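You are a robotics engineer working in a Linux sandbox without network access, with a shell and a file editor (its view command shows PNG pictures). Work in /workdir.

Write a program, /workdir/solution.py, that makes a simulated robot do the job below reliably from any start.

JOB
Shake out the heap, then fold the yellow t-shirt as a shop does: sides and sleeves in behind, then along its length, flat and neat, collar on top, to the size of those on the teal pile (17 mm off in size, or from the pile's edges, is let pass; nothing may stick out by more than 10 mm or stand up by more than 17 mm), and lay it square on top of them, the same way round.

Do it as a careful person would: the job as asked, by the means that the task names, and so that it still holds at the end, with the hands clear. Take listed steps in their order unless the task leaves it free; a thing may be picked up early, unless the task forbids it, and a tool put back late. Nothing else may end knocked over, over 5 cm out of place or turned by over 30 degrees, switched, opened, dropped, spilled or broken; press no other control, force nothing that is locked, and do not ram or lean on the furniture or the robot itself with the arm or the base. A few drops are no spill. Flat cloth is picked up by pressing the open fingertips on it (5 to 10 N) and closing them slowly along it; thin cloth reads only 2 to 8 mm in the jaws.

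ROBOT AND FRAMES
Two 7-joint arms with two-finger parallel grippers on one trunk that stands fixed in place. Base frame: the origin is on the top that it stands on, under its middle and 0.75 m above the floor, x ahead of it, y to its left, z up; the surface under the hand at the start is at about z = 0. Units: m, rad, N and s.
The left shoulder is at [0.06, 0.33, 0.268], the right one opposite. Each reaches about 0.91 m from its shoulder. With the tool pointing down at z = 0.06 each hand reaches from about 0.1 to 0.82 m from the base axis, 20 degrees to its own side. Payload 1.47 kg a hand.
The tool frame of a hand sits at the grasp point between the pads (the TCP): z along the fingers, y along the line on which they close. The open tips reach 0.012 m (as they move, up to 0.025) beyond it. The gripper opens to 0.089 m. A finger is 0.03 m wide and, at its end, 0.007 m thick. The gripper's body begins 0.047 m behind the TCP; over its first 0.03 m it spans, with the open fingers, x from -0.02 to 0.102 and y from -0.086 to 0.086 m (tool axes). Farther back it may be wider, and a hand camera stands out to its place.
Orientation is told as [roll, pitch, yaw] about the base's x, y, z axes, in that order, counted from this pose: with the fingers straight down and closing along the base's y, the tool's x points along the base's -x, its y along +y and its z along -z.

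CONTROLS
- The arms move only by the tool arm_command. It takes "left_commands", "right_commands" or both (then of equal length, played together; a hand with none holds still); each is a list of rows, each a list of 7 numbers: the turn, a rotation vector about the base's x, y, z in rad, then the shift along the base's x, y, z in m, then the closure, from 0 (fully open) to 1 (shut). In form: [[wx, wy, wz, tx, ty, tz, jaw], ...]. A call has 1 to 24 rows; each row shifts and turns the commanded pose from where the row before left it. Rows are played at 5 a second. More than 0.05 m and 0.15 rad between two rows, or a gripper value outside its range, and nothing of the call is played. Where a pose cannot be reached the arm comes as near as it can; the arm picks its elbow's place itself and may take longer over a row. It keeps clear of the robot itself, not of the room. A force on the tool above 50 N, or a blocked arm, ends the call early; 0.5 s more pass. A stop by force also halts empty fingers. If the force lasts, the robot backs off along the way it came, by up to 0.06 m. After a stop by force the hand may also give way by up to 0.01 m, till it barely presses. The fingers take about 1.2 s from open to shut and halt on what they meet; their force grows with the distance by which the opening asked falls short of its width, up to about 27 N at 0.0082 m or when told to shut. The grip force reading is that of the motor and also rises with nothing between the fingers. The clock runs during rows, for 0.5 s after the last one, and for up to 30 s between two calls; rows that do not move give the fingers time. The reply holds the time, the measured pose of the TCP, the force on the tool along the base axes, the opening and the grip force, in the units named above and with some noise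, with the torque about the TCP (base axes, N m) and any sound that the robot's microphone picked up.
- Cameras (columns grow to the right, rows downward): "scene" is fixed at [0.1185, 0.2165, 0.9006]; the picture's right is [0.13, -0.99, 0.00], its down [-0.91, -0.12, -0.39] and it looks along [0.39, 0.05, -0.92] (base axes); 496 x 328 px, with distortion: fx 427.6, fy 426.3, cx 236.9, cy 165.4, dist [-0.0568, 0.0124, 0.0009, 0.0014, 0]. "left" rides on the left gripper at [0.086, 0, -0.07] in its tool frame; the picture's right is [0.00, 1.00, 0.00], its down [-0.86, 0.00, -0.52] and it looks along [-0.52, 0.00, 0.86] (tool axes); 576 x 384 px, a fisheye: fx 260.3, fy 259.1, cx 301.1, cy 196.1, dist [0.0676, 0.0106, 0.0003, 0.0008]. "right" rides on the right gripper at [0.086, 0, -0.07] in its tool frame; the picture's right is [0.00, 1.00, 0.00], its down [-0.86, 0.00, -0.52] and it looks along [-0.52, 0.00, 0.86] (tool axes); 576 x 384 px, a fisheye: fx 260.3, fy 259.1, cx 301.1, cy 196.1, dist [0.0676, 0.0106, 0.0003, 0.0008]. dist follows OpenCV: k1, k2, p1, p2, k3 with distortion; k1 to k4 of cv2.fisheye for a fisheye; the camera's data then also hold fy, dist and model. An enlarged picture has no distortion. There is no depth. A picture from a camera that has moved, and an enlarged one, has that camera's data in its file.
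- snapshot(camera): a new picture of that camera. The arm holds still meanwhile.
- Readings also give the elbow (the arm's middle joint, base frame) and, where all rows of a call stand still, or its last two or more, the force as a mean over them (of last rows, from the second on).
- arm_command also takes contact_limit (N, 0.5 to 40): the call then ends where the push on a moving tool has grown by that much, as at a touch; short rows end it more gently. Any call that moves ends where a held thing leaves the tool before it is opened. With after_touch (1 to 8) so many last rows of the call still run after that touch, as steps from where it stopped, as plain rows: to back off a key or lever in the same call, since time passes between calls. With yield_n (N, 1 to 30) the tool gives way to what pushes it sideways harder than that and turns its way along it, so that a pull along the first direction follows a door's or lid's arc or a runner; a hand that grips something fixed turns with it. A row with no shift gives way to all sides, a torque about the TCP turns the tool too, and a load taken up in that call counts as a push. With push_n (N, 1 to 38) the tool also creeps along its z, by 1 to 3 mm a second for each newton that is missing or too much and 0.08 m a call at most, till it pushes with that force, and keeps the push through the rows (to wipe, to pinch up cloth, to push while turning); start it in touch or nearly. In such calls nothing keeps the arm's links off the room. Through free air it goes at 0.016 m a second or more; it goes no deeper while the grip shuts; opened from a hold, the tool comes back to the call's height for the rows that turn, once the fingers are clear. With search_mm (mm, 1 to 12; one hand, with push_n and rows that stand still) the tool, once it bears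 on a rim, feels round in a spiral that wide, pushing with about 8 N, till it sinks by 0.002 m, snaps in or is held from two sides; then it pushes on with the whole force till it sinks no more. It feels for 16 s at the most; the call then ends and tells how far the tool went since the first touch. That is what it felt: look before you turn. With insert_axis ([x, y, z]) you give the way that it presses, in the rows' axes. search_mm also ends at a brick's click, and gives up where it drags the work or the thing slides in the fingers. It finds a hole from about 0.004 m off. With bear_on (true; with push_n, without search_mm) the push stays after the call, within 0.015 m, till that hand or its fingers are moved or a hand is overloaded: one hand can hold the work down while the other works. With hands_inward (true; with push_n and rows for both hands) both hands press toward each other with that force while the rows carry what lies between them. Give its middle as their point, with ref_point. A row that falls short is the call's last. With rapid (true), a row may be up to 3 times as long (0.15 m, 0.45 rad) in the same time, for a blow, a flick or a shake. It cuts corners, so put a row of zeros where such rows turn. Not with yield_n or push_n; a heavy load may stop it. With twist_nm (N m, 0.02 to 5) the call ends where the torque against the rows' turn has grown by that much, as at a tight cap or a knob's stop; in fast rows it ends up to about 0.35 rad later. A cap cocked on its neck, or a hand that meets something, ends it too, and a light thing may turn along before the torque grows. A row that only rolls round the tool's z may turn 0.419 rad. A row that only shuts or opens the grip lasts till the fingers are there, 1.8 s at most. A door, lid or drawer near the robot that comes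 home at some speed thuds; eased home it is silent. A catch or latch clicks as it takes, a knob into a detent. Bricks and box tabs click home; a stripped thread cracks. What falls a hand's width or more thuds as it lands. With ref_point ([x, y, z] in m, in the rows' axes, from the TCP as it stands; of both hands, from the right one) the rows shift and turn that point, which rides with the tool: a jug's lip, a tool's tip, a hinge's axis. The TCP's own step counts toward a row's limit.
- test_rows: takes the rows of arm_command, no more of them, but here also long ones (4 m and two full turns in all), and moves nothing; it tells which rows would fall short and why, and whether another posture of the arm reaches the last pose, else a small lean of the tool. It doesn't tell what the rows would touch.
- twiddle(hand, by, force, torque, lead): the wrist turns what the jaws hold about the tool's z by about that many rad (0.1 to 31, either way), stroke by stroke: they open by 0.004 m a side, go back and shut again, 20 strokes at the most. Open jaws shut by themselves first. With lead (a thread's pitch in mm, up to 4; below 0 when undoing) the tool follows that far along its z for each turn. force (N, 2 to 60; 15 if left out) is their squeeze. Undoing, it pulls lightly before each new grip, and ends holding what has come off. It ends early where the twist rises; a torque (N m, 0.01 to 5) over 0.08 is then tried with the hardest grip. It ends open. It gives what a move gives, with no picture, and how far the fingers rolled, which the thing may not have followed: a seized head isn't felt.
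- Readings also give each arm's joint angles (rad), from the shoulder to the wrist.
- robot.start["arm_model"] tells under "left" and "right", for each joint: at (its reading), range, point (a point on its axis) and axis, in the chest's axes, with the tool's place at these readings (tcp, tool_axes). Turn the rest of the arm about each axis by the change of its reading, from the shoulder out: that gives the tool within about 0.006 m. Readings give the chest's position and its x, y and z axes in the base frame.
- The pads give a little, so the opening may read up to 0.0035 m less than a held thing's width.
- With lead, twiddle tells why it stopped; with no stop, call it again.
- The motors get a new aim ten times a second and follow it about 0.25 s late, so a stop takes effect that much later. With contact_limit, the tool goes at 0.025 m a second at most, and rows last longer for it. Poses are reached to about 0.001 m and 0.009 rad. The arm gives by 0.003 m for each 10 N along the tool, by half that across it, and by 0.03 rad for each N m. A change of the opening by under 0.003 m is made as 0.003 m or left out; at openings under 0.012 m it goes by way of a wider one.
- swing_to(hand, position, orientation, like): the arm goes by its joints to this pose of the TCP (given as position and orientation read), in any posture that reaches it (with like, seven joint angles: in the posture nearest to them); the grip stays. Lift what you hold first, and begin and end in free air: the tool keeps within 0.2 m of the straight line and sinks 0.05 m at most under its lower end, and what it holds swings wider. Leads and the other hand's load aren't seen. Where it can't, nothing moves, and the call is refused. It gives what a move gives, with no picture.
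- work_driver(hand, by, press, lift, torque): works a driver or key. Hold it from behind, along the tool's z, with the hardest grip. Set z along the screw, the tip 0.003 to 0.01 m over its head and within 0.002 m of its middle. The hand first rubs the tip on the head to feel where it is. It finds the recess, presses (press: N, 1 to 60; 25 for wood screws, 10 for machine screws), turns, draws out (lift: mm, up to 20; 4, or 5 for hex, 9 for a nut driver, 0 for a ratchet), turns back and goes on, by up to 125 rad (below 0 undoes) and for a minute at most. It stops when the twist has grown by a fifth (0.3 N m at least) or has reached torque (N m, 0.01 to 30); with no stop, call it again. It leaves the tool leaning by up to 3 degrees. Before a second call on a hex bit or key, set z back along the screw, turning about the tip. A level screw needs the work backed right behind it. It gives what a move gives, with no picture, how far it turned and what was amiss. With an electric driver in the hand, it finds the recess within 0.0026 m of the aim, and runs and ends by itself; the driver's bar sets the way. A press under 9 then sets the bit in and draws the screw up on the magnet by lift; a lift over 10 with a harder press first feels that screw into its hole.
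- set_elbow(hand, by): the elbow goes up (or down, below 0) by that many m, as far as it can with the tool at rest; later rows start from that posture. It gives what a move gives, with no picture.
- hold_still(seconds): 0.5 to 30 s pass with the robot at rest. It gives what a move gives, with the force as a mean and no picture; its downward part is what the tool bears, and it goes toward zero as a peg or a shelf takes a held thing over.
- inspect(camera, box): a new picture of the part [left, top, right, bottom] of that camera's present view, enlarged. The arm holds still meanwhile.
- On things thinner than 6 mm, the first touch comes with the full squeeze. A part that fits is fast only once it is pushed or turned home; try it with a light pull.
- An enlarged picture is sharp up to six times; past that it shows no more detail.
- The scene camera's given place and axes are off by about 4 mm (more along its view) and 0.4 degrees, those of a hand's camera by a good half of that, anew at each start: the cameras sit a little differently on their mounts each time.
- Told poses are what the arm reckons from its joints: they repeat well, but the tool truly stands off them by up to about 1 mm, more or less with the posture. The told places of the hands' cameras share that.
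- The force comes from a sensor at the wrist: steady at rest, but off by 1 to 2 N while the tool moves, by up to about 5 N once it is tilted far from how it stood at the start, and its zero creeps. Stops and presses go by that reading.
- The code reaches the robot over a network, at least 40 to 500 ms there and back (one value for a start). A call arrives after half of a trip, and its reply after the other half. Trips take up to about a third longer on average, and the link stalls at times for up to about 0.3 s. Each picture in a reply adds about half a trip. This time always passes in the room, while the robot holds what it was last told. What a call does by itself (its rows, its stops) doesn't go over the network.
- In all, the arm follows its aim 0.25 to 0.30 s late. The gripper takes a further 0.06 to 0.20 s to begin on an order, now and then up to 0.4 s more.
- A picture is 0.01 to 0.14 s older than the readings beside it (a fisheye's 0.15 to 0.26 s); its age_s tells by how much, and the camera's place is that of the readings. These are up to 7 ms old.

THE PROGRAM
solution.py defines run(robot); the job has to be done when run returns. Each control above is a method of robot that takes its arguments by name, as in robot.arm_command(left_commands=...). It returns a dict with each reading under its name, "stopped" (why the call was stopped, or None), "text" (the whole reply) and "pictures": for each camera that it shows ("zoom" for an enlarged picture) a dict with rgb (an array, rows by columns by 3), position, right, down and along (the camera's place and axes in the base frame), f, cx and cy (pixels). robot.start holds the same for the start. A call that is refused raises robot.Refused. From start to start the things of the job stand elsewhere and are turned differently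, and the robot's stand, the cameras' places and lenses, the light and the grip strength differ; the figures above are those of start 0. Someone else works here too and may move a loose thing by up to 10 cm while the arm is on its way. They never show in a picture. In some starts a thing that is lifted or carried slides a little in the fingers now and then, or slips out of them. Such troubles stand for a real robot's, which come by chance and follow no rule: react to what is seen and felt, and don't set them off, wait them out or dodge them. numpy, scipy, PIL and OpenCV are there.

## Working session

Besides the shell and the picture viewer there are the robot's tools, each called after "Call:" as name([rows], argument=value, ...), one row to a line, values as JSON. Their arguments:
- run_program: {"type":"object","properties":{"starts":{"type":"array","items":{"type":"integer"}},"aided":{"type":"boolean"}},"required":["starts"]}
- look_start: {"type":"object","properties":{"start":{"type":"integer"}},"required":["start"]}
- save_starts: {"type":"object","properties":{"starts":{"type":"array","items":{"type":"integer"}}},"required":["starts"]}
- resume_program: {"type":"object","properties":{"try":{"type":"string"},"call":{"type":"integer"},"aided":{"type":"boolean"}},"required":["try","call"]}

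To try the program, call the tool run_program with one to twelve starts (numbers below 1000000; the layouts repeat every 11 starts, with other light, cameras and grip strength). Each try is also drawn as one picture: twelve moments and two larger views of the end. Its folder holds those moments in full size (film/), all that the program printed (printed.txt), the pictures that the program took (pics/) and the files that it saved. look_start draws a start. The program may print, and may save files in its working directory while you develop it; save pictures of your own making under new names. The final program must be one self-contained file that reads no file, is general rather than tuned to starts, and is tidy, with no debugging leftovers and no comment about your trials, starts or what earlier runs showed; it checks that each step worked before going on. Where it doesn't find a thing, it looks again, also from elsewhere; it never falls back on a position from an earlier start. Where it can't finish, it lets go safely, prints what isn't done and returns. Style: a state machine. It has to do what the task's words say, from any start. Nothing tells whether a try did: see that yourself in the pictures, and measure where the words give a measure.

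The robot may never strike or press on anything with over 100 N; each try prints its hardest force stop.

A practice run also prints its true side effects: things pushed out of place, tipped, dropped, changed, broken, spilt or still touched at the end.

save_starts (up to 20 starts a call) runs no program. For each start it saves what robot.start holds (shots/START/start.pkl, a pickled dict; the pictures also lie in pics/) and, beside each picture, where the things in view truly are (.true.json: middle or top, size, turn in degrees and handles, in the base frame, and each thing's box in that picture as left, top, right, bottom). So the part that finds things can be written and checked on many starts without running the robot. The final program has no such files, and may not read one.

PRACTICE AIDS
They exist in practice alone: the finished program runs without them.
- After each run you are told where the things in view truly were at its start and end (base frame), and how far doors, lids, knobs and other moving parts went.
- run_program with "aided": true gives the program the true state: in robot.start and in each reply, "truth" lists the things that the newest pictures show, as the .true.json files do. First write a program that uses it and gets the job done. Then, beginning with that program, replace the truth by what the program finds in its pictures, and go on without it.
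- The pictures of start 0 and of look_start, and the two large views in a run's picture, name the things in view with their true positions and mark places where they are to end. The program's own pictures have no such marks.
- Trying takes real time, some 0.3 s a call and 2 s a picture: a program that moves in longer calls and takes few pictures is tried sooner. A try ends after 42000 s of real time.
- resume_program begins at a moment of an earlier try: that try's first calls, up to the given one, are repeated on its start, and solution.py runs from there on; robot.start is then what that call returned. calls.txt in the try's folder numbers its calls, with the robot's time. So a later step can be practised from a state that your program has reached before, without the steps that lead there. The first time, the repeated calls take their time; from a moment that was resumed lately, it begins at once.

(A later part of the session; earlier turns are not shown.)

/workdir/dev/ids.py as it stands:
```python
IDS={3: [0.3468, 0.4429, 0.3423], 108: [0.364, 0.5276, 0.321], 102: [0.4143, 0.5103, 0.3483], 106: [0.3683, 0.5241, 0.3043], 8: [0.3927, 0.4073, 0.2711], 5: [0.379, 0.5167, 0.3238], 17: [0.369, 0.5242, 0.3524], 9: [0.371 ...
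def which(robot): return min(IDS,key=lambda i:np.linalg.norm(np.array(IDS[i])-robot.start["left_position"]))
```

```bash
cd /workdir; ls; ls dev dev/parts; wc -l dev/parts/*.py; cat dev/m6.py; cat dev/mk.sh
```

```text
__pycache__
dev
log.txt
pics
runs
shots
solution.py
start0
view
dev:
armconst.py
bak018
bak019
base.py
cam.py
ctl.pkl
dry.py
e1.py
e2.py
e3.py
env.py
fake.py
fitctl.py
fitctl2.py
gates.py
hooks.py
ids.py
keep_m3.py
kin.py
lib1.py
m1.py
m2.py
m3.py
m4.py
m5.py
m6.py
mk.sh
mock.py
mockrun.py
mont.py
mot.py
mv.py
nth.sh
old_3_job.py
old_4_run.py
orth.py
parts
pics.sh
qs.sh
smoke.py
spy.py
sv.py
swv.py
t1.py
t2.py
t3.py
t4.py
t5.py
tp.py
ws.py

dev/parts:
0_head.py
1_see.py
2_move.py
3_job.py
4_run.py
   76 dev/parts/0_head.py
  351 dev/parts/1_see.py
  345 dev/parts/2_move.py
  129 dev/parts/3_job.py
  332 dev/parts/4_run.py
 1233 total


class J(Dev):
    def may_restart(s): return False
    def before(s,tag):
        if s.arms.time>330: raise Stop('time')
def run(robot):
    i=(which(robot)-100)%12
    if i in DIRECT: T.update(direct=True,short=-0.003)
    log('variant',i,T); go(J(Spy(robot)))
DIRECT=range(12)
#!/bin/sh
# mk.sh tail... : parts + hooks + ids + tails -> solution.py
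cd /workdir; cat dev/parts/*.py dev/hooks.py dev/ids.py dev/spy.py "$@" > solution.py; python3 -m py_compile solution.py; date
```

```bash
cd /workdir; cat dev/parts/3_job.py
```

```text
# ---------------------------------------------------------------- the steps

PRESS_Z = 0.0005   # fingertips at this height press on flat cloth with 5 to 10 N
SPLAY = 0.16       # hands that pinch close together lean apart by this much
# The lines at which the hands let go of the shirt, clear of the pile and within both arms' reach.
SHAKEN = Axes(np.array([0.62, -0.27]), heading(0.0))
SPREAD = Axes(np.array([0.245, -0.29]), heading(0.2))
STRIP = Axes(np.array([0.385, -0.11]), heading(-0.52))
T = dict(open=0.021, a_less=0.0, hem_less=0.002, short=-0.008, low4=0.018, gap4=0.064, gap5=0.064, in5=0.028, half5=0.066,
         lean5=-0.7, drop5=0.02, back5=0.0, open5=0.02, sweep5=0.04, direct=False, lean4=-0.2, sweep4=0.03, half6=0.058, in6=0.004, gap6=0.036)


def ridge(gap):
    """How deep in the jaws the top of a ridge lies that was pinched up from this opening."""
    return gap / 2 - 0.004


def crosswise(axes, half, z, gap, splay=0.0):
    """Grips on both sides of the axes' origin whose jaws close along the axes."""
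    yaw = wrap(angle(axes.up)) - 1.5 * np.pi
    grips = {hand: pose(axes.point(0, sign * half), z, yaw, -sign * splay * left_of(axes.up), gap)
             for hand, sign in SIDES}
    return both_cleared(grips, left_of(axes.up), 100)


def lengthwise(left, right, gap):
    """Grips on a line whose jaws close across it."""
    line = unit(left - right)
    grips = {'left': pose(left, PRESS_Z, angle(line) - 2 * np.pi, gap=gap),
             'right': pose(right, PRESS_Z, angle(line) - np.pi, gap=gap)}
    return both_cleared(grips, line, 100)


def tip_grips(left, right):
    """Grips just inside two opposite tips of a heap, each given as x, y and the height under it."""
    across = unit((left - right)[XY])
    jaws = heading(angle(across) + 0.25)
    lean = 0.4 * left_of(jaws) * np.sign(left_of(jaws) @ (right - SHOULDER['right'])[XY])
    left = pose(left[XY] - 0.012 * across, left[Z] + PRESS_Z, angle(across) - np.pi, gap=0.042)
    right = pose(right[XY] + 0.012 * across, right[Z] + PRESS_Z, angle(jaws) - 1.5 * np.pi, lean, 0.05)
    return {'left': cleared('left', left, across, None, 100),
            'right': cleared('right', right, left_of(jaws), None, 100)}


def shake(hold, *stop):
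    axes, along, z, lean = stop
    hold.carry(*((axes, along + sway, z, lean) for sway in (0.03, -0.03, 0.03, -0.03)), stride=0.07)


def shake_out(hold, goal):
    """Stretch the heap between the hands, shake it and lay it down moving away from the robot."""
    start = hold.start
    halfway = Axes((start.origin + [0.38, 0.0]) / 2, heading(angle(start.up) / 2))
    aloft = (Axes(np.array([0.37, np.clip(start.origin[1], -0.2, 0.03)]), goal.up), 0, 0.39, 0.3)
    hold.half = max(min(hold.half - 0.02, 0.2), 0.09)
    hold.carry((start, 0, 0.1, 0.1), (halfway, 0, 0.26, 0.2), aloft)
    hold.tauten(0.29 - hold.half, 0.008)
    hold.carry(aloft, (goal, -0.29, 0.41, 0.2))
    shake(hold, goal, -0.29, 0.41, 0.2)
    hold.carry((goal, -0.32, 0.34, 0.1), (goal, -0.27, 0.29, 0.15), (goal, -0.12, 0.12, 0.2),
               (goal, -0.01, 0.025, 0.25), (goal, 0, 0.012, 0.3))


def lay_flat(hold, goal):
    """Hang the shirt by its hem and lay it down, collar first, moving towards the robot."""
    hold.carry((goal, 0.22, 0.25, 0.6), (goal, 0.33, 0.42, 1.15), (goal, 0.39, 0.445, 1.35),
               *[(goal, 0.4, 0.445, 1.35)] * 3)
    hold.carry((goal, 0.385, 0.41, 1.3), (goal, 0.33, 0.35, 1.1), (goal, 0.2, 0.215, 0.7),
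               (goal, 0.06, 0.07, 0.4), (goal, 0.015, 0.022, 0.3), (goal, 0, 0.009, 0.3))


def fold_sides(hold, goal, top_width, hem_width):
    """Hang the shirt by one fold line; lay the far side down, then the front back over it."""
    def askew(along, by):
        return Axes(goal.point(along), heading(angle(goal.up) - by / hold.half)), 0

    reach = (top_width + hem_width) / 2 + 0.005
    slant, turn = (top_width - hem_width) / 2, reach - 0.025
    hold.half += 0.005
    hold.carry((goal, 0.02, 0.2, 0.2), (goal, 0, 0.37, 0.4))
    hold.half += 0.012
    hold.carry(*[(goal, 0, 0.38, 0.4)] * 3)
    hold.carry(*((*askew(2 * reach - z, 2 * slant), z, 0.3) for z in (0.355, 0.27)),
               (*askew(2 * reach - turn, slant), turn, 0.3, slant),
               (goal, reach - 0.033, reach - 0.043, 0.35, slant),
               (goal, 0.44 * reach, 0.55 * reach, 0.5, slant / 2), (goal, 0.02, 0.045, 0.6),
               (goal, 0, 0.012 + 0.82 * hold.depth, 0.6))


def fold_length(hold, hem_part):
    """Raise the strip by its middle till the hem swings under, and lay it down, fold last."""
    start, high = hold.start, hem_part - T['low4']
    hold.half += 0.005
    hold.carry((start, 0.06, 0.12, 0.2), (start, 0.13, high - 0.02, 0.3), (start, 0.09, high, 0.3),
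               (start, 0.02, high - 0.015, 0.3), (start, -0.06, 0.135, 0.4), (start, -0.12, 0.06, 0.5),
               (start, -0.145, 0.014 + 0.9 * hold.depth, 0.5))


def fold_onto(hold, goal, hanging, top):
    """Hang the strip by its middle and lay it, ends first, on a pile whose far edge is the goal."""
    start, lean = hold.start, T['lean4']
    hold.half += 0.005
    hold.carry((start, 0.02, 0.12, 0), (start, 0.03, top + hanging + 0.02, 0), (goal, 0.06, top + hanging + 0.02, 0),
               (goal, 0.055, top + hanging - 0.008, 0), (goal, 0.03, top + hanging - 0.008, 0))
    hold.carry(*((goal, -share * hanging, top + 0.008 + rise * hanging, lean * share)
                 for share, rise in ((0.21, 0.91), (0.46, 0.76), (0.73, 0.5), (0.92, 0.25), (1.02, 0.06))))


def place(hold, goal, hanging, top):
    """Hang the packet by its collar end and lay it, fold first, on a surface at this height."""
    start = hold.start
    hold.carry((start, -0.08, 0.14, 0.2), (start, -0.14, hanging + 0.04, 0.3),
               *[(goal, -hanging - 0.004, top + hanging + 0.032, 0)] * 2)
    hold.carry((goal, 0.006 - hanging, top + hanging + 0.007, 0), (goal, -0.1, top + 0.118, 0.4 * T['lean5']),
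               (goal, -0.025 - T['back5'], top + 0.032 + T['drop5'], 0.8 * T['lean5']),
               (goal, -0.013 - T['back5'] - np.sin(T['lean5']) * hold.depth, top + T['drop5'] + np.cos(T['lean5']) * hold.depth, T['lean5']))


def unfold(hold, goal):
    """Hang a folded shirt by its neck, shake it open and lay it down moving away from the robot."""
    start = hold.start
    halfway = Axes(np.array([0.35, -0.12]), unit(start.up + goal.up))
    hold.carry((start, -0.05, 0.18, 0.1), (halfway, 0, 0.4, 0.4), (goal, 0.11, 0.47, 0.8))
    shake(hold, goal, 0.11, 0.47, 0.8)
    shake(hold, goal, 0.11, 0.47, 0.8)
    hold.carry((goal, 0.03, 0.43, 0.5), (goal, 0.06, 0.38, 0.4), (goal, 0.27, 0.15, 0.3),
               (goal, 0.39, 0.03, 0.3), (goal, 0.4, 0.015, 0.3))
```

```bash
cd /workdir; cat dev/parts/0_head.py dev/parts/2_move.py
```

```text
"""Shake out a heaped t-shirt, fold it as a shop does and lay it on the pile.

The shirt stays face up throughout, and its own weight makes the folds:

    FIND_PILE    measure the teal pile
    SHAKE_OUT    take the heap by its two farthest corners, stretch, shake and lay it down
    LAY_FLAT     hang it by the hem corners and lay it out with the collar away from the robot
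    FOLD_SIDES   hang it by one fold line and lay it out and back, so both sides end up behind
    FOLD_LENGTH  hang the strip by its middle and lay it down with the collar on top
    PLACE        carry the packet by its collar end and lay it on the pile
    INSPECT      measure the result against the pile
    UNFOLD       hang a badly folded shirt by its neck and shake it open, to begin anew

Every state looks at the shirt first, and goes back to an earlier state if the step before it
has not worked.
"""
from contextlib import suppress
from dataclasses import dataclass, replace
from enum import Enum

import cv2
import numpy as np
from scipy.spatial.transform import Rotation

HANDS = ('left', 'right')
SIDES = (('left', 1), ('right', -1))
SHOULDER = {'left': np.array([0.06, 0.33, 0.268]), 'right': np.array([0.06, -0.33, 0.268])}
TABLE = (-0.04, 0.74, -0.70, 0.47)  # the part of the top that is searched: x from, to, y from, to
WALL = 0.69                         # the arms stay short of this x, and under the shelf above it
TIP = 0.025                         # from the TCP to the shut fingertips
OPEN = 0.089


class Mishap(Exception):
    """A step has not gone as planned; the shirt has to be looked at anew."""


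# ---------------------------------------------------------------- plane geometry

def norm(v):
    return np.linalg.norm(v, axis=-1)


def unit(v):
    return np.asarray(v, float) / (norm(v) + 1e-12)


def left_of(v):
    return np.array([-v[1], v[0]])


def angle(v):
    return float(np.arctan2(v[1], v[0]))


def heading(a):
    return np.array([np.cos(a), np.sin(a)])


def wrap(a, about=0.0, period=2 * np.pi):
    return about + (a - about + period / 2) % period - period / 2


@dataclass
class Axes:
    """A frame on the table; its coordinates are (along, to the left)."""
    origin: np.ndarray
    up: np.ndarray

    def local(self, points):
        return (points - self.origin) @ np.c_[self.up, left_of(self.up)]

    def point(self, along, across=0.0):
        return self.origin + along * self.up + across * left_of(self.up)


# ---------------------------------------------------------------- hand poses
# A pose is a vector: the shut fingertips' x, y, z, the yaw, the lean of the fingers from straight
# down (x and y part, in rad) and the opening. At yaw 0 the jaws close along y.

XY, XYZ, Z, YAW, LEAN, TURNS, GAP = slice(2), slice(3), 2, 3, slice(4, 6), slice(3, 6), 6
DOWN = np.diag([-1.0, 1.0, -1.0])
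WAITING = {'left': (0.47, 0.20), 'right': (0.46, -0.42)}   # where the hands wait between steps
AT_EASE = (0.3, 0.0)                                       # the swivels of the left and right elbow
# Balls round the gripper, its camera and the wrist: x, y, z from the fingertips, and the radius.
BALLS = np.array([[0, 0.068, -0.085, 0.02], [0, -0.068, -0.085, 0.02], [0.084, 0, -0.095, 0.022],
                  [0, 0, -0.11, 0.042], [0, 0, -0.17, 0.045], [0, 0, -0.23, 0.045],
                  [0, 0, -0.29, 0.048]])


def pose(xy, z, yaw, lean=(0.0, 0.0), gap=0.0):
    return np.array([xy[0], xy[1], z, yaw, lean[0], lean[1], gap], float)


def alter(base, z=None, yaw=None, lean=None, gap=None, shift=(0, 0, 0)):
    new = base.copy()
    for index, value in ((Z, z), (YAW, yaw), (LEAN, lean), (GAP, gap)):
        if value is not None:
            new[index] = value
    new[XYZ] += shift
    return new


def frames(yaw, leans):
    """The tool's axes, as columns, for one lean or for many."""
    tilt = Rotation.from_rotvec(np.asarray(leans) @ [[0, -1, 0], [1, 0, 0]])
    return (tilt * Rotation.from_rotvec([0, 0, yaw])).as_matrix() @ DOWN


def frame(at):
    return frames(at[YAW], at[LEAN])


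def tool_axes(reply, hand):
    return Rotation.from_euler('xyz', reply[hand + '_orientation']).as_matrix() @ DOWN


def azimuth(hand, xy):
    return angle(xy - SHOULDER[hand][XY])


def camera_pose(xy, z, yaw):
    """The pose that puts the hand's camera there, with its free sight centred straight down."""
    at = pose((0, 0), 0, yaw, -0.26 * heading(yaw), OPEN)
    return alter(at, shift=[*xy, z] - frame(at) @ [0.086, 0, -0.07 - TIP])


def pressing(at, gap, reached, row):
    """A row that orders this gap while the jaws have reached another. The fingers swing forward as
    they shut, so the hand rises to keep the press even; a slight twist keeps the row from waiting."""
    rise = 0.008 * norm(at[LEAN]) - 0.055 + np.sqrt(0.055 ** 2 - (reached / 2 - 0.009) ** 2)
    return alter(at, yaw=at[YAW] + 0.01 * (row % 2), gap=gap, shift=(0, 0, rise))


def balls(hand, at, leans):
    """The middles and radii of the balls round the hand; the last one is the forearm's end."""
    axes = frames(at[YAW], leans)
    fingers = axes[:, :, 2]
    wrist = at[XYZ] - 0.272 * fingers
    home = SHOULDER[hand] - wrist
    home -= fingers * np.sum(home * fingers, 1)[:, None]
    forearm = wrist + 0.076 * home / (norm(home)[:, None] + 1e-9)
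    middles = at[XYZ] + np.einsum('nij,kj->nki', axes, BALLS[:, :3])
    return np.concatenate([middles, forearm[:, None]], 1), np.r_[BALLS[:, 3], 0.05]


def strain(hand, at, leans, other=None):
    """For each lean, by how far the hand intrudes on the room or lies out of the arm's reach."""
    def outside(*parts):
        return np.hypot(*(np.maximum(part, 0) for part in parts))

    middles, radii = balls(hand, at, leans)
    x, y, z = np.moveaxis(middles, -1, 0)
    pole = np.array([-0.02, 0.0])
    room = [WALL - 0.012 - x, z - 0.008, outside(WALL - 0.24 - x, 0.58 - z) - 0.02,
            norm(middles[..., XY] - pole) - 0.035, outside(np.hypot(x, y) - 0.05, z - 0.09) - 0.01]
    room += [outside(norm(middles[..., XY] - s[XY]), z - 0.28) - 0.08 for s in SHOULDER.values()]
    if other is not None:
        others, sizes = balls(HANDS[hand == 'left'], other, other[None, LEAN])
        room.append((norm(middles[:, :, None] - others[0]) - sizes).min(-1) - 0.015)
    arm, pole = middles[:, -1] - SHOULDER[hand], pole - SHOULDER[hand][XY]
    share = np.clip(arm[:, XY] @ pole / norm(arm[:, XY]) ** 2, 0, 1)
    excess = [(radii - np.min(room, 0)).max(1), norm(arm) - 0.625, 0.2 - norm(arm),
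              0.085 - norm(pole - share[:, None] * arm[:, XY])]
    return np.maximum(excess, 0).sum(0)


def cleared(hand, at, axis=None, other=None, stiffness=3.0):
    """The pose, leaned as little as clears the room; a lean across the axis costs more."""
    bearing = azimuth(hand, at[XY] - 0.2 * frame(at)[XY, 2])
    at = alter(at, yaw=np.clip(at[YAW], bearing - 5.8, bearing - 0.45))
    if strain(hand, at, at[None, LEAN], other)[0] == 0:
        return at
    axis = heading(bearing) if axis is None else axis
    best = np.zeros(2)
    for step, count in ((0.12, 11), (0.025, 5)):
        tries = best + step * (np.argwhere(np.ones((2 * count + 1,) * 2)) - count)
        leans = at[LEAN] + tries @ [axis, left_of(axis)]
        cost = (200 * strain(hand, at, leans, other) + tries ** 2 @ [1, stiffness]
                + 10 * (norm(leans) > 1.5))
        best, lean = tries[cost.argmin()], leans[cost.argmin()]
    return alter(at, lean=lean)


def joints_for(start, hand, tcp, axes, guess):
    """Joint angles near a guess that reach a tool pose, the third joint staying as guessed."""
    model = start['arm_model'][hand]
    angles, free = np.array(guess, float), [0, 1, 3, 4, 5, 6]
    for _ in range(25):
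        turn, shift, lines = np.eye(3), np.array(start['chest position']), []
        for change, point, axis in zip(angles - model['at'], model['point'], model['axis']):
            lines.append((turn @ point + shift, turn @ axis))
            step = Rotation.from_rotvec(change * unit(axis)).as_matrix()
            turn, shift = turn @ step, shift + turn @ (point - step @ point)
        now = turn @ model['tcp'] + shift
        error = np.r_[tcp - now, Rotation.from_matrix(axes @ model['tool_axes'] @ turn.T).as_rotvec()]
        rates = np.array([np.r_[np.cross(axis, now - point), axis] for point, axis in lines])[free]
        angles[free] += np.clip(np.linalg.solve(rates @ rates.T + 1e-4 * np.eye(6), rates @ error),
                                -0.3, 0.3)
    return angles


def both_cleared(poses, axis, stiffness):
    left = cleared('left', poses['left'], axis, None, stiffness)
    right = cleared('right', poses['right'], axis, left, stiffness)
    return {'left': cleared('left', left, axis, right, stiffness), 'right': right}


# ---------------------------------------------------------------- the arms

class Arms:
    """Moves both hands along straight legs between poses, and pinches cloth with them."""
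    LEAST_HOLD = 0.001

    def __init__(self, robot):
        self.robot, self.reply = robot, robot.start
        self.at = {}
        for hand, sign in SIDES:
            near = sign * self.reply[hand + '_joint angles'][6] - np.pi
            near += azimuth(hand, np.array(self.reply[hand + '_position'][:2]))
            self.at[hand] = self.measured(hand, pose((0, 0), 0, near, gap=self.gap(hand)))

    @property
    def time(self):
        return self.reply['time']

    def gap(self, hand):
        return self.reply[hand + '_finger_gap']

    def measured(self, hand, like):
        axes = tool_axes(self.reply, hand)
        tip = self.reply[hand + '_position'] + TIP * axes[:, 2]
        lean = unit(axes[XY, 2]) * np.arccos(np.clip(-axes[2, 2], -1, 1))
        yaw = -angle(frames(0, lean).T @ axes[:, 0])
        return pose(tip, tip[Z], wrap(yaw, like[YAW]), lean, like[GAP])

    def rest(self):
        self.reply = self.robot.hold_still(seconds=0.5)

    def view(self, camera):
        return View({**self.reply, 'pictures': self.robot.snapshot(camera=camera)['pictures']}, camera)

    def _track(self, legs, stride, turn):
        """Poses of both hands, one pair a row; a leg may ask for a least number of 'rows'."""
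        track = [self.at]
        for leg in legs:
            start = track[-1]
            change = {hand: leg.get(hand, start[hand]) - start[hand] for hand in HANDS}
            rows = max(max((norm(d[XYZ]) + TIP * norm(d[LEAN])) / stride,
                           max(norm(d[TURNS]), abs(d[YAW]) + 0.5 * norm(d[LEAN])) / turn)
                       for d in change.values())
            rows = int(np.ceil(max(rows, leg.get('rows', 1))))
            track += [{hand: start[hand] + change[hand] * row / rows for hand in HANDS}
                      for row in range(1, rows + 1)]
        return track[1:]

    def _play(self, track, hands, options):
        commands = {}
        for hand in hands:
            poses = [self.at[hand]] + [row[hand] for row in track]
            axes = [frame(at) for at in poses]
            tcp = [at[XYZ] - TIP * r[:, 2] for at, r in zip(poses, axes)]
            commands[hand + '_commands'] = [
                np.r_[Rotation.from_matrix(axes[k] @ axes[k - 1].T).as_rotvec(), tcp[k] - tcp[k - 1],
                      np.clip(1 - poses[k][GAP] / OPEN, 0, 1)].tolist() for k in range(1, len(poses))]
        try:
            self.reply = self.robot.arm_command(**commands, **options)
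        except self.robot.Refused as refusal:
            raise Mishap(f'a move was refused: {refusal}') from None

    def move(self, *legs, stride=0.045, contact_limit=None):
        """Follow the legs. With a contact limit, end at a touch and tell whether there was one."""
        rapid = stride > 0.045
        options = {'rapid': True} if rapid else {}
        if contact_limit:
            options['contact_limit'] = contact_limit
        hands = [hand for hand in HANDS if any(hand in leg for leg in legs)]
        todo = self._track(legs, stride, 0.33 if rapid else 0.135)
        for row in todo:
            for hand in hands:
                at = row[hand]
                if at[Z] > 0.02 and strain(hand, at, at[None, LEAN])[0] > 0.008:
                    row[hand] = cleared(hand, at)
        setbacks = 0
        while todo:
            todo = self._track(todo, *((0.14, 0.42) if rapid else (0.0485, 0.145)))
            part, todo = todo[:24], todo[24:]
            self._play(part, hands, options)
            now = {hand: self.measured(hand, part[-1][hand]) for hand in HANDS}
            misses = [max(norm((row[h] - now[h])[XYZ]) + 0.1 * norm((row[h] - now[h])[TURNS])
                          for h in hands) for row in part]
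            stopped = self.reply['stopped']
            if not stopped and misses[-1] < 0.014:
                self.at = part[-1]
                continue
            self.at = {**self.at, **{hand: now[hand] for hand in hands}}
            if stopped and contact_limit and 'left the tool' not in stopped:
                return True
            setbacks += 1
            if stopped or setbacks > 3:
                raise Mishap(stopped or 'an arm cannot reach its way')
            todo = part[min(int(np.argmin(misses)) + 1, len(part) - 1):] + todo
        return False

    def travel(self, poses, stride=0.09):
        """Go through free air, rising clear of the cloth first."""
        risen = {hand: alter(at, z=max(at[Z], 0.11)) for hand, at in self.at.items()}
        self.move(risen, poses, stride=stride)

    def unwind(self, hand, swivel):
        """Set the elbow anew, by small swings that leave the tool in its place."""
        at, axes = self.at[hand], frame(self.at[hand])
        tcp = at[XYZ] - TIP * axes[:, 2]
        angles = np.array(self.reply[hand + '_joint angles'])
        steps = int(abs(swivel - angles[2]) / 0.42 + 0.7)
        try:
            for third in np.linspace(angles[2], swivel, steps + 1)[1:]:
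                angles[[0, 2]] += (third - angles[2]) * np.array([-1, 1])
                angles = joints_for(self.robot.start, hand, tcp, axes, angles)
                self.reply = self.robot.swing_to(
                    hand=hand, position=tcp.tolist(), like=angles.tolist(),
                    orientation=Rotation.from_matrix(axes @ DOWN).as_euler('xyz').tolist())
                if self.reply['stopped']:
                    raise Mishap(self.reply['stopped'])
        except self.robot.Refused:
            pass
        finally:
            self.at = {**self.at, hand: self.measured(hand, at)}

    def park(self, swivels=AT_EASE):
        self.travel({hand: cleared(hand, pose(WAITING[hand], 0.17, at[YAW], gap=OPEN))
                     for hand, at in self.at.items()})
        for hand, swivel in zip(HANDS, swivels):
            self.unwind(hand, swivel)

    def pinch(self, grips):
        """Set the open fingertips on the cloth and shut them along it."""
        legs = [{hand: pressing(at, share * at[GAP], min(1.0, share + 0.2) * at[GAP], row)
                 for hand, at in grips.items()}
                for row, share in enumerate((1, 1, 0.8, 0.6, 0.4, 0.2, 0, 0, 0))]
        self.move({hand: alter(at, shift=(0, 0, 0.025)) for hand, at in grips.items()},
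                  {**legs[0], 'rows': 2}, *legs[1:])
        if any(self.gap(hand) < self.LEAST_HOLD for hand in grips):
            raise Mishap('a pinch has missed the cloth')

    def shut_hands(self):
        return {hand: at for hand, at in self.at.items() if at[GAP] < OPEN - 0.001}

    def set_down(self):
        """Bring down cloth that hangs from a hand, drawing it out over the free part of the table."""
        if any(at[Z] > 0.15 for at in self.shut_hands().values()):
            middle = (self.at['left'] + self.at['right']) / 2
            shift = np.r_[[0.5, -0.22] - middle[XY], 0]
            lowered = {hand: alter(at, z=0.07, lean=at[LEAN] - middle[LEAN], shift=shift)
                       for hand, at in self.at.items()}
            self.move(both_cleared(lowered, heading(0), 3.0))

    def release(self, gap=0.025, sweep=None):
        """Open a little and draw the fingers back along themselves, after a level sweep if given."""
        opened = {hand: alter(at, gap=max(at[GAP], gap)) for hand, at in self.shut_hands().items()}
        if not opened:
            return
        legs = [{hand: alter(at, yaw=at[YAW] + 0.01 * (row % 2)) for hand, at in opened.items()}
                for row in range(1, 5)]
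        if sweep is not None:
            opened = {hand: alter(at, shift=(*sweep, 0)) for hand, at in opened.items()}
            legs.append({**opened, 'rows': 4})
        back = {hand: alter(at, shift=[0, 0, 0.01] - 0.05 * frame(at)[:, 2])
                for hand, at in opened.items()}
        self.move(*legs, {**back, 'rows': 3})


class Hold:
    """Cloth that both hands have pinched, carried by the line between them.

    The line runs along the top of the pinched ridge, which lies `depth` inside the jaws."""

    def __init__(self, arms, grips, depth=0.0, splay=0.0):
        self.arms, self.grips, self.depth, self.splay = arms, grips, depth, splay
        across = grips['left'][XY] - grips['right'][XY]
        self.half = norm(across) / 2
        self.start = Axes(grips['right'][XY] + across / 2, -left_of(unit(across)))
        self.line = None

    def _poses(self, line):
        x, y, bearing, z, lean, slant = line
        axes = Axes(np.array([x, y]), heading(bearing))
        poses = {hand: pose(axes.point(0, sign * self.half), z + sign * slant,
                            self.grips[hand][YAW] + bearing - angle(self.start.up),
                            lean * axes.up - sign * self.splay * left_of(axes.up))
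                 for hand, sign in SIDES}
        poses = both_cleared(poses, axes.up, 1.5 if self.splay else 3.0)
        return {hand: alter(at, shift=self.depth * frame(at)[:, 2]) for hand, at in poses.items()}

    def carry(self, *stops, stride=0.045):
        """Go from stop to stop: axes, the place along them, the height, the fingers' lean along
        them and, if any, by how much the left hand is higher than the middle."""
        legs = []
        if self.line is None:
            legs.append({hand: alter(at, gap=0, shift=(0, 0, 0.035)) for hand, at in self.grips.items()})
            self.line = np.r_[self.start.origin, angle(self.start.up),
                              self.grips['left'][Z] + 0.035 + self.depth, 0, 0]
        for axes, along, z, lean, *slant in stops:
            line = np.r_[axes.point(along), wrap(angle(axes.up), self.line[2]), z, lean, slant or 0]
            parts = int(abs(line[2] - self.line[2]) / 0.38) + 1
            legs += [self._poses(way) for way in np.linspace(self.line, line, parts + 1)[1:]]
            self.line = line
        self.arms.move(*legs, stride=stride)
        if any(self.arms.gap(hand) < Arms.LEAST_HOLD / 2 for hand in HANDS):
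            raise Mishap('the cloth has slipped out of a hand')

    def tauten(self, most, ease):
        """Part the hands until the cloth pulls, and ease it again."""
        at = self.arms.at
        across = np.r_[unit(at['left'][XY] - at['right'][XY]), 0]
        self.arms.move({hand: alter(at[hand], shift=sign * most * across) for hand, sign in SIDES},
                       contact_limit=3.0)
        self.half += sum(sign * (self.arms.at[hand] - at[hand])[XYZ] @ across
                         for hand, sign in SIDES) / 2 - ease
```

```bash
cd /workdir; cat dev/parts/4_run.py; cat dev/spy.py; cat dev/hooks.py | head -80
```

```text
# ---------------------------------------------------------------- the state machine

State = Enum('State', 'FIND_PILE SHAKE_OUT LAY_FLAT FOLD_SIDES FOLD_LENGTH PLACE INSPECT UNFOLD DONE')
# The elbows' swivels, left and right, from which the arms keep apart through each state.
SWIVELS = {State.SHAKE_OUT: (-0.9, -0.3), State.LAY_FLAT: (-0.2, -0.75), State.FOLD_SIDES: (0.1, -0.3),
           State.FOLD_LENGTH: (0.15, 0.0), State.PLACE: (0.3, -0.3), State.UNFOLD: (-0.4, 0.0)}
LOOKOUTS = (('left', (0.3, 0.2)), ('right', (0.35, -0.3)), ('left', (0.4, 0.0)), ('right', (0.3, -0.55)),
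            ('left', (0.4, 0.35)))
OFF_LIMIT, STICK_OUT_LIMIT, STAND_UP_LIMIT = 0.017, 0.010, 0.017
LAST_RESTART = 750   # s; after this the shirt is no longer unfolded to begin anew
LAST_STEP = 1250     # s; after this no step is begun
MOST_MISHAPS = 12


@dataclass
class Sight:
    """The shirt as last seen, and the middle of its print if that shows."""
    views: list
    shirt: Patch
    chest: np.ndarray


class Job:
    """Each state is a method that looks, acts and returns the next state."""

    def __init__(self, robot):
        self.arms = Arms(robot)
        self.first_views = [View(robot.start, hand) for hand in HANDS]
        self.lies = None      # axes about in the shirt's middle, towards its collar
        self.sight = None     # valid until the shirt is touched
        self.doubted = None   # where the shirt lay when it last seemed to have been moved
        self.pile, self.pile_top = None, 0.0
        self.state, self.faults = State.FIND_PILE, []

    def run(self):
        steps = {State.FIND_PILE: self.find_pile, State.SHAKE_OUT: self.shake_out,
                 State.LAY_FLAT: self.lay_flat, State.FOLD_SIDES: self.fold_sides,
                 State.FOLD_LENGTH: self.fold_length, State.PLACE: self.place,
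                 State.INSPECT: self.inspect, State.UNFOLD: self.unfold}
        mishaps = 0
        while self.state is not State.DONE:
            if mishaps > MOST_MISHAPS or self.arms.time > LAST_STEP:
                self.faults = [f'the shirt is not folded and on the pile; it got as far as {self.state.name}']
                break
            try:
                self.state = steps[self.state]()
            except Mishap as mishap:
                print(f'{self.state.name}: {mishap}')
                mishaps += 1
                self.let_go()
        self.let_go()
        print('Not done: ' + '; '.join(self.faults) if self.faults else 'The shirt lies folded on the pile.')

    def let_go(self):
        """Lay down what the hands hold, and take them out of the way."""
        self.sight = None
        for move in (self.arms.set_down, self.arms.release, self.arms.park):
            with suppress(Mishap):
                move()

    def may_restart(self):
        return self.arms.time < LAST_RESTART

    # ------------------------------------------------------------ looking

    def take_views(self, hand, spots, z, yaw):
        views = []
        for spot in spots:
            self.arms.travel({hand: cleared(hand, camera_pose(spot, z, yaw))})
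            self.arms.rest()
            views.append(self.arms.view(hand))
        if len(views) > 1:
            level(views)
        return views

    def views_wide(self, y):
        y = np.clip(y, -0.42, 0.25)
        hand = 'left' if y > -0.1 else 'right'
        return self.take_views(hand, [(0.37, y + k) for k in (0.15, 0, -0.15)], 0.43, -1.5 * np.pi)

    def views_close(self, axes, span, base=0.0):
        spots = [axes.point(k * span) for k in (-1, 0, 1)]
        return self.take_views('left', spots, base + 0.305, angle(axes.up) - 1.5 * np.pi)

    def search(self, colour):
        """About where the cloth of this colour lies, looking from one place after another."""
        def largest(views):
            patches = [find_patch([view], Grid(*TABLE, 0.004), 0.02, colour) for view in views]
            return max(filter(None, patches), key=lambda patch: patch.area, default=None)

        patch = largest(self.first_views)
        for hand, spot in LOOKOUTS:
            if patch and patch.area > 0.012:
                return patch.centre
            self.first_views = []
            self.arms.park()
            patch = largest(self.take_views(hand, [spot], 0.4, -1.5 * np.pi))
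        raise Mishap('nothing of that colour is in sight')

    def behold(self, views, z):
        shirt = find_patch(views, Grid(*TABLE), z, yellowness)
        return shirt and Sight(views, shirt, find_print(views, shirt, z))

    def look(self, z=0.004, span=None):
        """The whole shirt: from close by if a span is given, else or failing that from higher up."""
        for attempt in range(4):
            self.arms.park(SWIVELS.get(self.state, AT_EASE))
            if self.sight is None:
                base = self.ground(self.lies.origin)
                if span and attempt < 2 and self.lies.origin[1] > -0.3:
                    views = self.views_close(self.lies, span, base)
                else:
                    views = self.views_wide(self.lies.origin[1])
                self.sight = self.behold(views, base + z)
            seen, self.sight = self.sight, None
            self.lies = Axes(seen.shirt.centre if seen else self.search(yellowness), self.lies.up)
            if seen and seen.shirt.whole:
                self.sight = seen
                return seen
        raise Mishap('the shirt cannot be seen in full')

    def measure_pile(self, near):
        for _ in range(4):
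            self.arms.park()
            views = self.views_close(near, 0.06, 0.04)
            grid = Grid.around(near.origin, 0.24, 0.0015)
            patch = find_patch(views, grid, 0.03, tealness, 0.02)
            if patch is None:
                near = Axes(self.search(tealness), near.up)
                continue
            middle = Grid.around(patch.centre, 0.06, 0.0015)
            top = float(np.median(heights(views, middle, 0, 0.12)))
            pile = fit_pile(find_patch(views, grid, top - 0.01, tealness, 0.01))
            if patch.whole and norm(pile.axes.origin - near.origin) < 0.03 and pile.axes.up @ near.up > 0.7:
                # A folded shirt's rounded edges and soft top reach a little beyond what is measured.
                self.pile = replace(pile, length=pile.length + 0.006, width=pile.width + 0.006)
                self.pile_top = top + 0.005
                return
            near = pile.axes
        raise Mishap('the pile cannot be measured')

    def beyond_pile(self, points):
        """How far points lie outside the pile's edges; below zero inside them."""
        return (np.abs(self.pile.axes.local(points)) - self.pile.size / 2).max(-1)

    def ground(self, point):
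        return self.pile_top if self.beyond_pile(point) < 0 else 0.0

    def clear_of_pile(self, line):
        """A line to let go at, shifted to the right if the pile is in the way."""
        shift = np.clip(self.pile.axes.origin[1] - 0.03, -0.1, 0)
        return Axes(line.origin + [0, shift], line.up)

    # ------------------------------------------------------------ taking hold

    def has_moved(self, grips):
        """Whether the cloth round the hovering hands differs from the last sight of it."""
        shirt = self.sight.shirt
        if self.doubted is not None and norm(shirt.centre - self.doubted) < 0.005:
            return False
        outer, inner = cv2.dilate(shirt.mask, disc(7)) > 0, cv2.erode(shirt.mask, disc(7)) > 0
        for hand, at in grips.items():
            score, seen = fuse([self.arms.view(hand)], shirt.grid, at[Z] + 0.004, yellowness)
            wrong = shirt.grid.points(seen & np.where(score > 0, ~outer, inner))
            if np.sum(norm(wrong - at[XY]) < 0.045) * shirt.grid.cell ** 2 > 0.0004:
                self.doubted = shirt.centre
                return True
        return False

    def take(self, grips, **hold):
        self.first_views = []
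        self.arms.travel({hand: alter(at, shift=(0, 0, 0.11)) for hand, at in grips.items()}, 0.08)
        if self.has_moved(grips):
            raise Mishap('the shirt has been moved')
        self.sight = None
        self.arms.pinch(grips)
        return Hold(self.arms, grips, **hold)

    def tips(self, sight):
        """Two tips to stretch the shirt by: the sleeves' ends if they can be told, else the farthest."""
        outline = sight.shirt.outline
        outline = outline[np.abs(self.beyond_pile(outline)) > 0.025]
        if len(outline) < 20:
            raise Mishap('the shirt has no edge that can be pinched')
        hem = find_hem(sight.shirt, sight.chest)
        tips = sleeve_ends(outline, hem) if hem else diameter(outline)
        tips = tips if (tips[0] - tips[1]) @ heading(0.8) > 0 else tips[::-1]
        return [np.r_[tip, self.ground(tip)] for tip in tips]

    # ------------------------------------------------------------ the states

    def find_pile(self):
        self.arms.move({hand: alter(at, z=0.24, shift=(-0.02, 0, 0)) for hand, at in self.arms.at.items()})
        self.measure_pile(Axes(self.search(tealness), heading(0)))
        self.lies = Axes(self.search(yellowness), heading(0))
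        return State.SHAKE_OUT

    def shake_out(self):
        sight = self.look(span=0.07 if self.first_views else None)
        goal = self.clear_of_pile(SHAKEN)
        hold = self.take(tip_grips(*self.tips(sight)))
        self.lies = Axes(goal.point(-0.15), goal.up)
        shake_out(hold, goal)
        self.arms.release()
        return State.LAY_FLAT

    def lay_flat(self):
        sight = self.look()
        hem = find_hem(sight.shirt, sight.chest)
        goal = self.clear_of_pile(SPREAD)
        if hem is None or hem.axes.up @ goal.up < -0.2:
            return State.SHAKE_OUT
        line = Axes(hem.axes.point(0.013), hem.axes.up)
        hold = self.take(crosswise(line, hem.width / 2 - 0.018, PRESS_Z, 0.042))
        self.lies = Axes(goal.point(0.2), goal.up)
        lay_flat(hold, goal)
        self.arms.release()
        return State.FOLD_SIDES

    def fold_sides(self):
        sight = self.look()
        spread = fit_spread(sight.shirt, sight.chest)
        if spread is None:
            return State.SHAKE_OUT
        if spread.axes.up @ SPREAD.up < 0.85:
            return State.LAY_FLAT
        # The strip is made narrow, since its folds roll outwards each time that it hangs.
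        width, gap = self.pile.width - T['open'], 0.04
        at_top, at_hem = width / 2 - T['a_less'], width / 2 - T['hem_less']
        shoulder = spread.axes.point(spread.ends([at_top])[0, 1] - 0.017, at_top)
        hem = spread.axes.point(spread.ends([at_hem])[0, 0] + 0.014, at_hem)
        goal = self.clear_of_pile(STRIP)
        hold = self.take(lengthwise(shoulder, hem, gap), depth=ridge(gap))
        self.lies = Axes(goal.point(width / 2), left_of(goal.up))
        fold_sides(hold, goal, width + 0.008, width - 0.002)
        self.arms.release()
        return State.FOLD_LENGTH

    def fold_length(self):
        sight = self.look(0.008, span=0.135)
        strip = fit_box(sight.shirt, self.lies.up)
        if not is_strip(strip, sight.chest, self.pile) and self.may_restart():
            return State.UNFOLD if strip.fill > 0.75 else State.SHAKE_OUT
        panel, gap = self.pile.length - T['short'] - 0.004, T['gap4']
        line, width = strip.across(strip.length / 2 - panel)
        grips = crosswise(line, width / 2 - 0.016, PRESS_Z + 0.003, gap, SPLAY)
        if T['direct']:
            hold = self.take(grips, splay=SPLAY)
            self.lies = self.pile.axes
            goal = Axes(self.lies.point(self.pile.length / 2), self.lies.up)
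            fold_onto(hold, goal, panel - ridge(gap), self.pile_top)
            self.arms.release(0.03, -T['sweep4'] * goal.up)
            return State.INSPECT
        hold = self.take(grips, depth=ridge(gap), splay=SPLAY)
        self.lies = Axes(line.point(-0.035), line.up)
        fold_length(hold, strip.length - panel)
        self.arms.release()
        return State.PLACE

    def place(self):
        if self.beyond_pile(self.lies.origin) < 0.05:
            return State.INSPECT
        self.measure_pile(self.pile.axes)
        sight = self.look(0.015, span=0.06)
        packet = fit_box(sight.shirt, self.lies.up)
        if not is_packet(packet, sight.chest, self.pile) and self.may_restart():
            return State.UNFOLD if packet.fill > 0.75 else State.SHAKE_OUT
        line = packet.shoulders(T['in5'])
        along, across = packet.axes.local(line.origin)
        grips = crosswise(line, T['half5'], PRESS_Z + 0.001, T['gap5'], SPLAY)
        hold = self.take(grips, depth=ridge(T['gap5']), splay=0.22)
        self.lies = self.pile.axes
        square = self.pile.axes
        place(hold, Axes(square.point(along, across), square.up), along + packet.length / 2, self.pile_top)
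        self.arms.release(T['open5'], T['sweep5'] * square.up)
        return State.INSPECT

    def inspect(self):
        sight = self.look(0.012, span=0.06)
        if self.beyond_pile(self.lies.origin) >= 0.05:
            return State.PLACE
        self.faults = find_faults(sight, self.pile, self.pile_top)
        if not self.faults or not self.may_restart():
            return State.DONE
        print('INSPECT: ' + '; '.join(self.faults))
        return State.UNFOLD

    def unfold(self):
        sight = self.look(0.012, span=0.09)
        box = fit_box(sight.shirt, self.lies.up)
        line = box.shoulders(T['in6'], T['half6'])
        grips = crosswise(line, T['half6'], self.ground(box.axes.origin) + PRESS_Z, T['gap6'], 0.2)
        goal = self.clear_of_pile(SPREAD)
        hold = self.take(grips, depth=ridge(T['gap6']), splay=0.25)
        self.lies = Axes(goal.point(0.2), goal.up)
        unfold(hold, goal)
        self.arms.release()
        return State.LAY_FLAT


def is_strip(box, chest, pile):
    return (chest is not None and box.axes.local(chest)[0] > 0 and box.fill > 0.8
            and np.all(np.abs(box.size - pile.size * [2, 1]) < [0.06, 0.03]))


def is_packet(box, chest, pile):
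    return (chest is not None and box.axes.local(chest)[0] < 0 and box.fill > 0.78
            and np.all(np.abs(box.size - pile.size) < [0.02, 0.035]))


def find_faults(sight, pile, pile_top):
    """In what the shirt on the pile misses the job's measures."""
    box = fit_box(sight.shirt, pile.axes.up)
    outline = pile.axes.local(sight.shirt.outline)
    teal = find_patch(sight.views, sight.shirt.grid, pile_top - 0.015, tealness, 0.0005)
    measures = (
        ('its size is off', np.abs(box.size - pile.size).max(), OFF_LIMIT),
        ("it is off the pile's edges", np.abs(np.abs([outline.min(0), outline.max(0)]) - pile.size / 2).max(),
         OFF_LIMIT),
        ('the pile has been moved', (np.abs(pile.axes.local(teal.outline)) - pile.size / 2).max() if teal else 0,
         OFF_LIMIT),
        ('a part sticks out', box.stick_out(), STICK_OUT_LIMIT),
        ('a part stands up', stand_up(sight.views, sight.shirt, pile_top), STAND_UP_LIMIT))
    log('MEASURES', [round(1000 * float(m[1])) for m in measures])
    faults = [f'{what} by {1000 * value:.0f} mm' for what, value, limit in measures if value > limit]
    if sight.chest is None or box.axes.local(sight.chest)[0] > 0:
        faults.append('its front does not lie on top the right way round')
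    return faults


def run(robot):
    Job(robot).run()

def mm(v): return np.round(np.asarray(v,float)*1e3).astype(int).tolist() if np.isfinite(v).all() else np.round(np.asarray(v,float)*1e3).tolist()
def boxlog(tag,b):
    s=np.linspace(-0.47,0.47,11)*b.length; e=crossings(b.outline,s)
    log('BOX',tag,mm(b.axes.origin),'%.3f'%angle(b.axes.up),'len',mm(b.length),'wid',mm(b.width),'fill %.2f'%b.fill,'R',mm(e[:,0]),'L',mm(e[:,1]))
_lv=level
def level(V):
    z=V[0].position[2]; _lv(V); log('LEVEL %.4f'%(V[0].position[2]-z))
TAGS=dict(find_pile='pile0',shake_out='shake',lay_flat='flat',fold_sides='sides',fold_length='length',place='place',inspect='end',unfold='unfold')
class Stop(Exception): pass
class Dev(Job):
    def before(s,tag): pass
    def after(s,tag,nxt): return nxt
    def measure_pile(s,near):
        spy=s.arms.robot; t=spy.tag; spy.tag='pile'; Job.measure_pile(s,near); boxlog('pile %.4f'%s.pile_top,s.pile); spy.tag=t
    def look(s,*a,**k):
        spy=s.arms.robot; g=Job.look(s,*a,**k); tr(spy,spy.tag); log('SEEN',mm(g.shirt.centre),'area %.3f'%g.shirt.area,g.chest)
        if spy.tag in('length','place','end','unfold'):
            b=fit_box(g.shirt,s.lies.up); boxlog(dict(length='strip',place='packet').get(spy.tag,spy.tag),b)
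            if spy.tag=='end': log('OFF',mm(s.pile.axes.local(b.axes.origin)),'%.1f deg'%np.degrees(wrap(angle(b.axes.up)-angle(s.pile.axes.up))))
        return g
def _wrap(name,tag):
    def f(s):
        s.arms.robot.tag=tag; log('STATE',tag,'%.0f'%s.arms.time); s.before(tag)
        try: nxt=getattr(Job,name)(s)
        except Mishap as m: log('MISHAP',m); raise
        return s.after(tag,nxt)
    setattr(Dev,name,f)
for _n,_t in TAGS.items(): _wrap(_n,_t)
def go(j):
    try: j.run()
    except Stop as m: print('stop',m)
    except Exception as m:
        import traceback; log(traceback.format_exc()[-600:]); print('CRASH',j.arms.robot.tag,repr(m)[:80])
# ---- dev hooks
import time,re
T0=time.time(); LOG=open('log.txt','a',buffering=1)
def log(*x): print(*x,file=LOG)
class Spy:
    def __init__(s,r): s.r=r; s.start=r.start; s.Refused=r.Refused; s.n=0; s.truth=None; s.tag=''; s.L=r.start
    def __getattr__(s,k):
        def f(**kw):
            L=getattr(s.r,k)(**kw); s.n+=1
            for t in L.get('truth',[]) or []:
                if t['name'].startswith('yellow'): s.truth=t
            if k in('snapshot','inspect'): log('PIC #%d'%s.n,s.tag,kw['camera'],s.L.get(kw['camera']+'_finger_gap'))
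            else:
                s.L=L; log('[%4.0fs t=%.1f #%d] %s'%(time.time()-T0,L['time'],s.n,s.tag),k,max([len(v) for v in kw.values() if isinstance(v,list)] or [0]),*['%s %s f%s g%.4f'%(h[0],np.round(L[h+'_position'],3).tolist(),L[h+'_force'],L[h+'_finger_gap']) for h in HANDS],'q',np.round(L['left_joint angles'],2).tolist(),np.round(L['right_joint angles'],2).tolist())
                x=[l for l in L['text'].split('\n') if not re.match(r'(time|left_|right_|chest|truth)',l)]
                if any(w in ' '.join(x) for w in('short','stopp','reach','thud')): log('   TEXT',' '.join(x)[:420])
            return L
        return f
def tr(spy,tag):
    t=spy.truth
    if t: log('  TRUTH',tag,t['own_corners'],'neck',t['neck'],'top',t['top_z'],'open',t['lies_open'])
```

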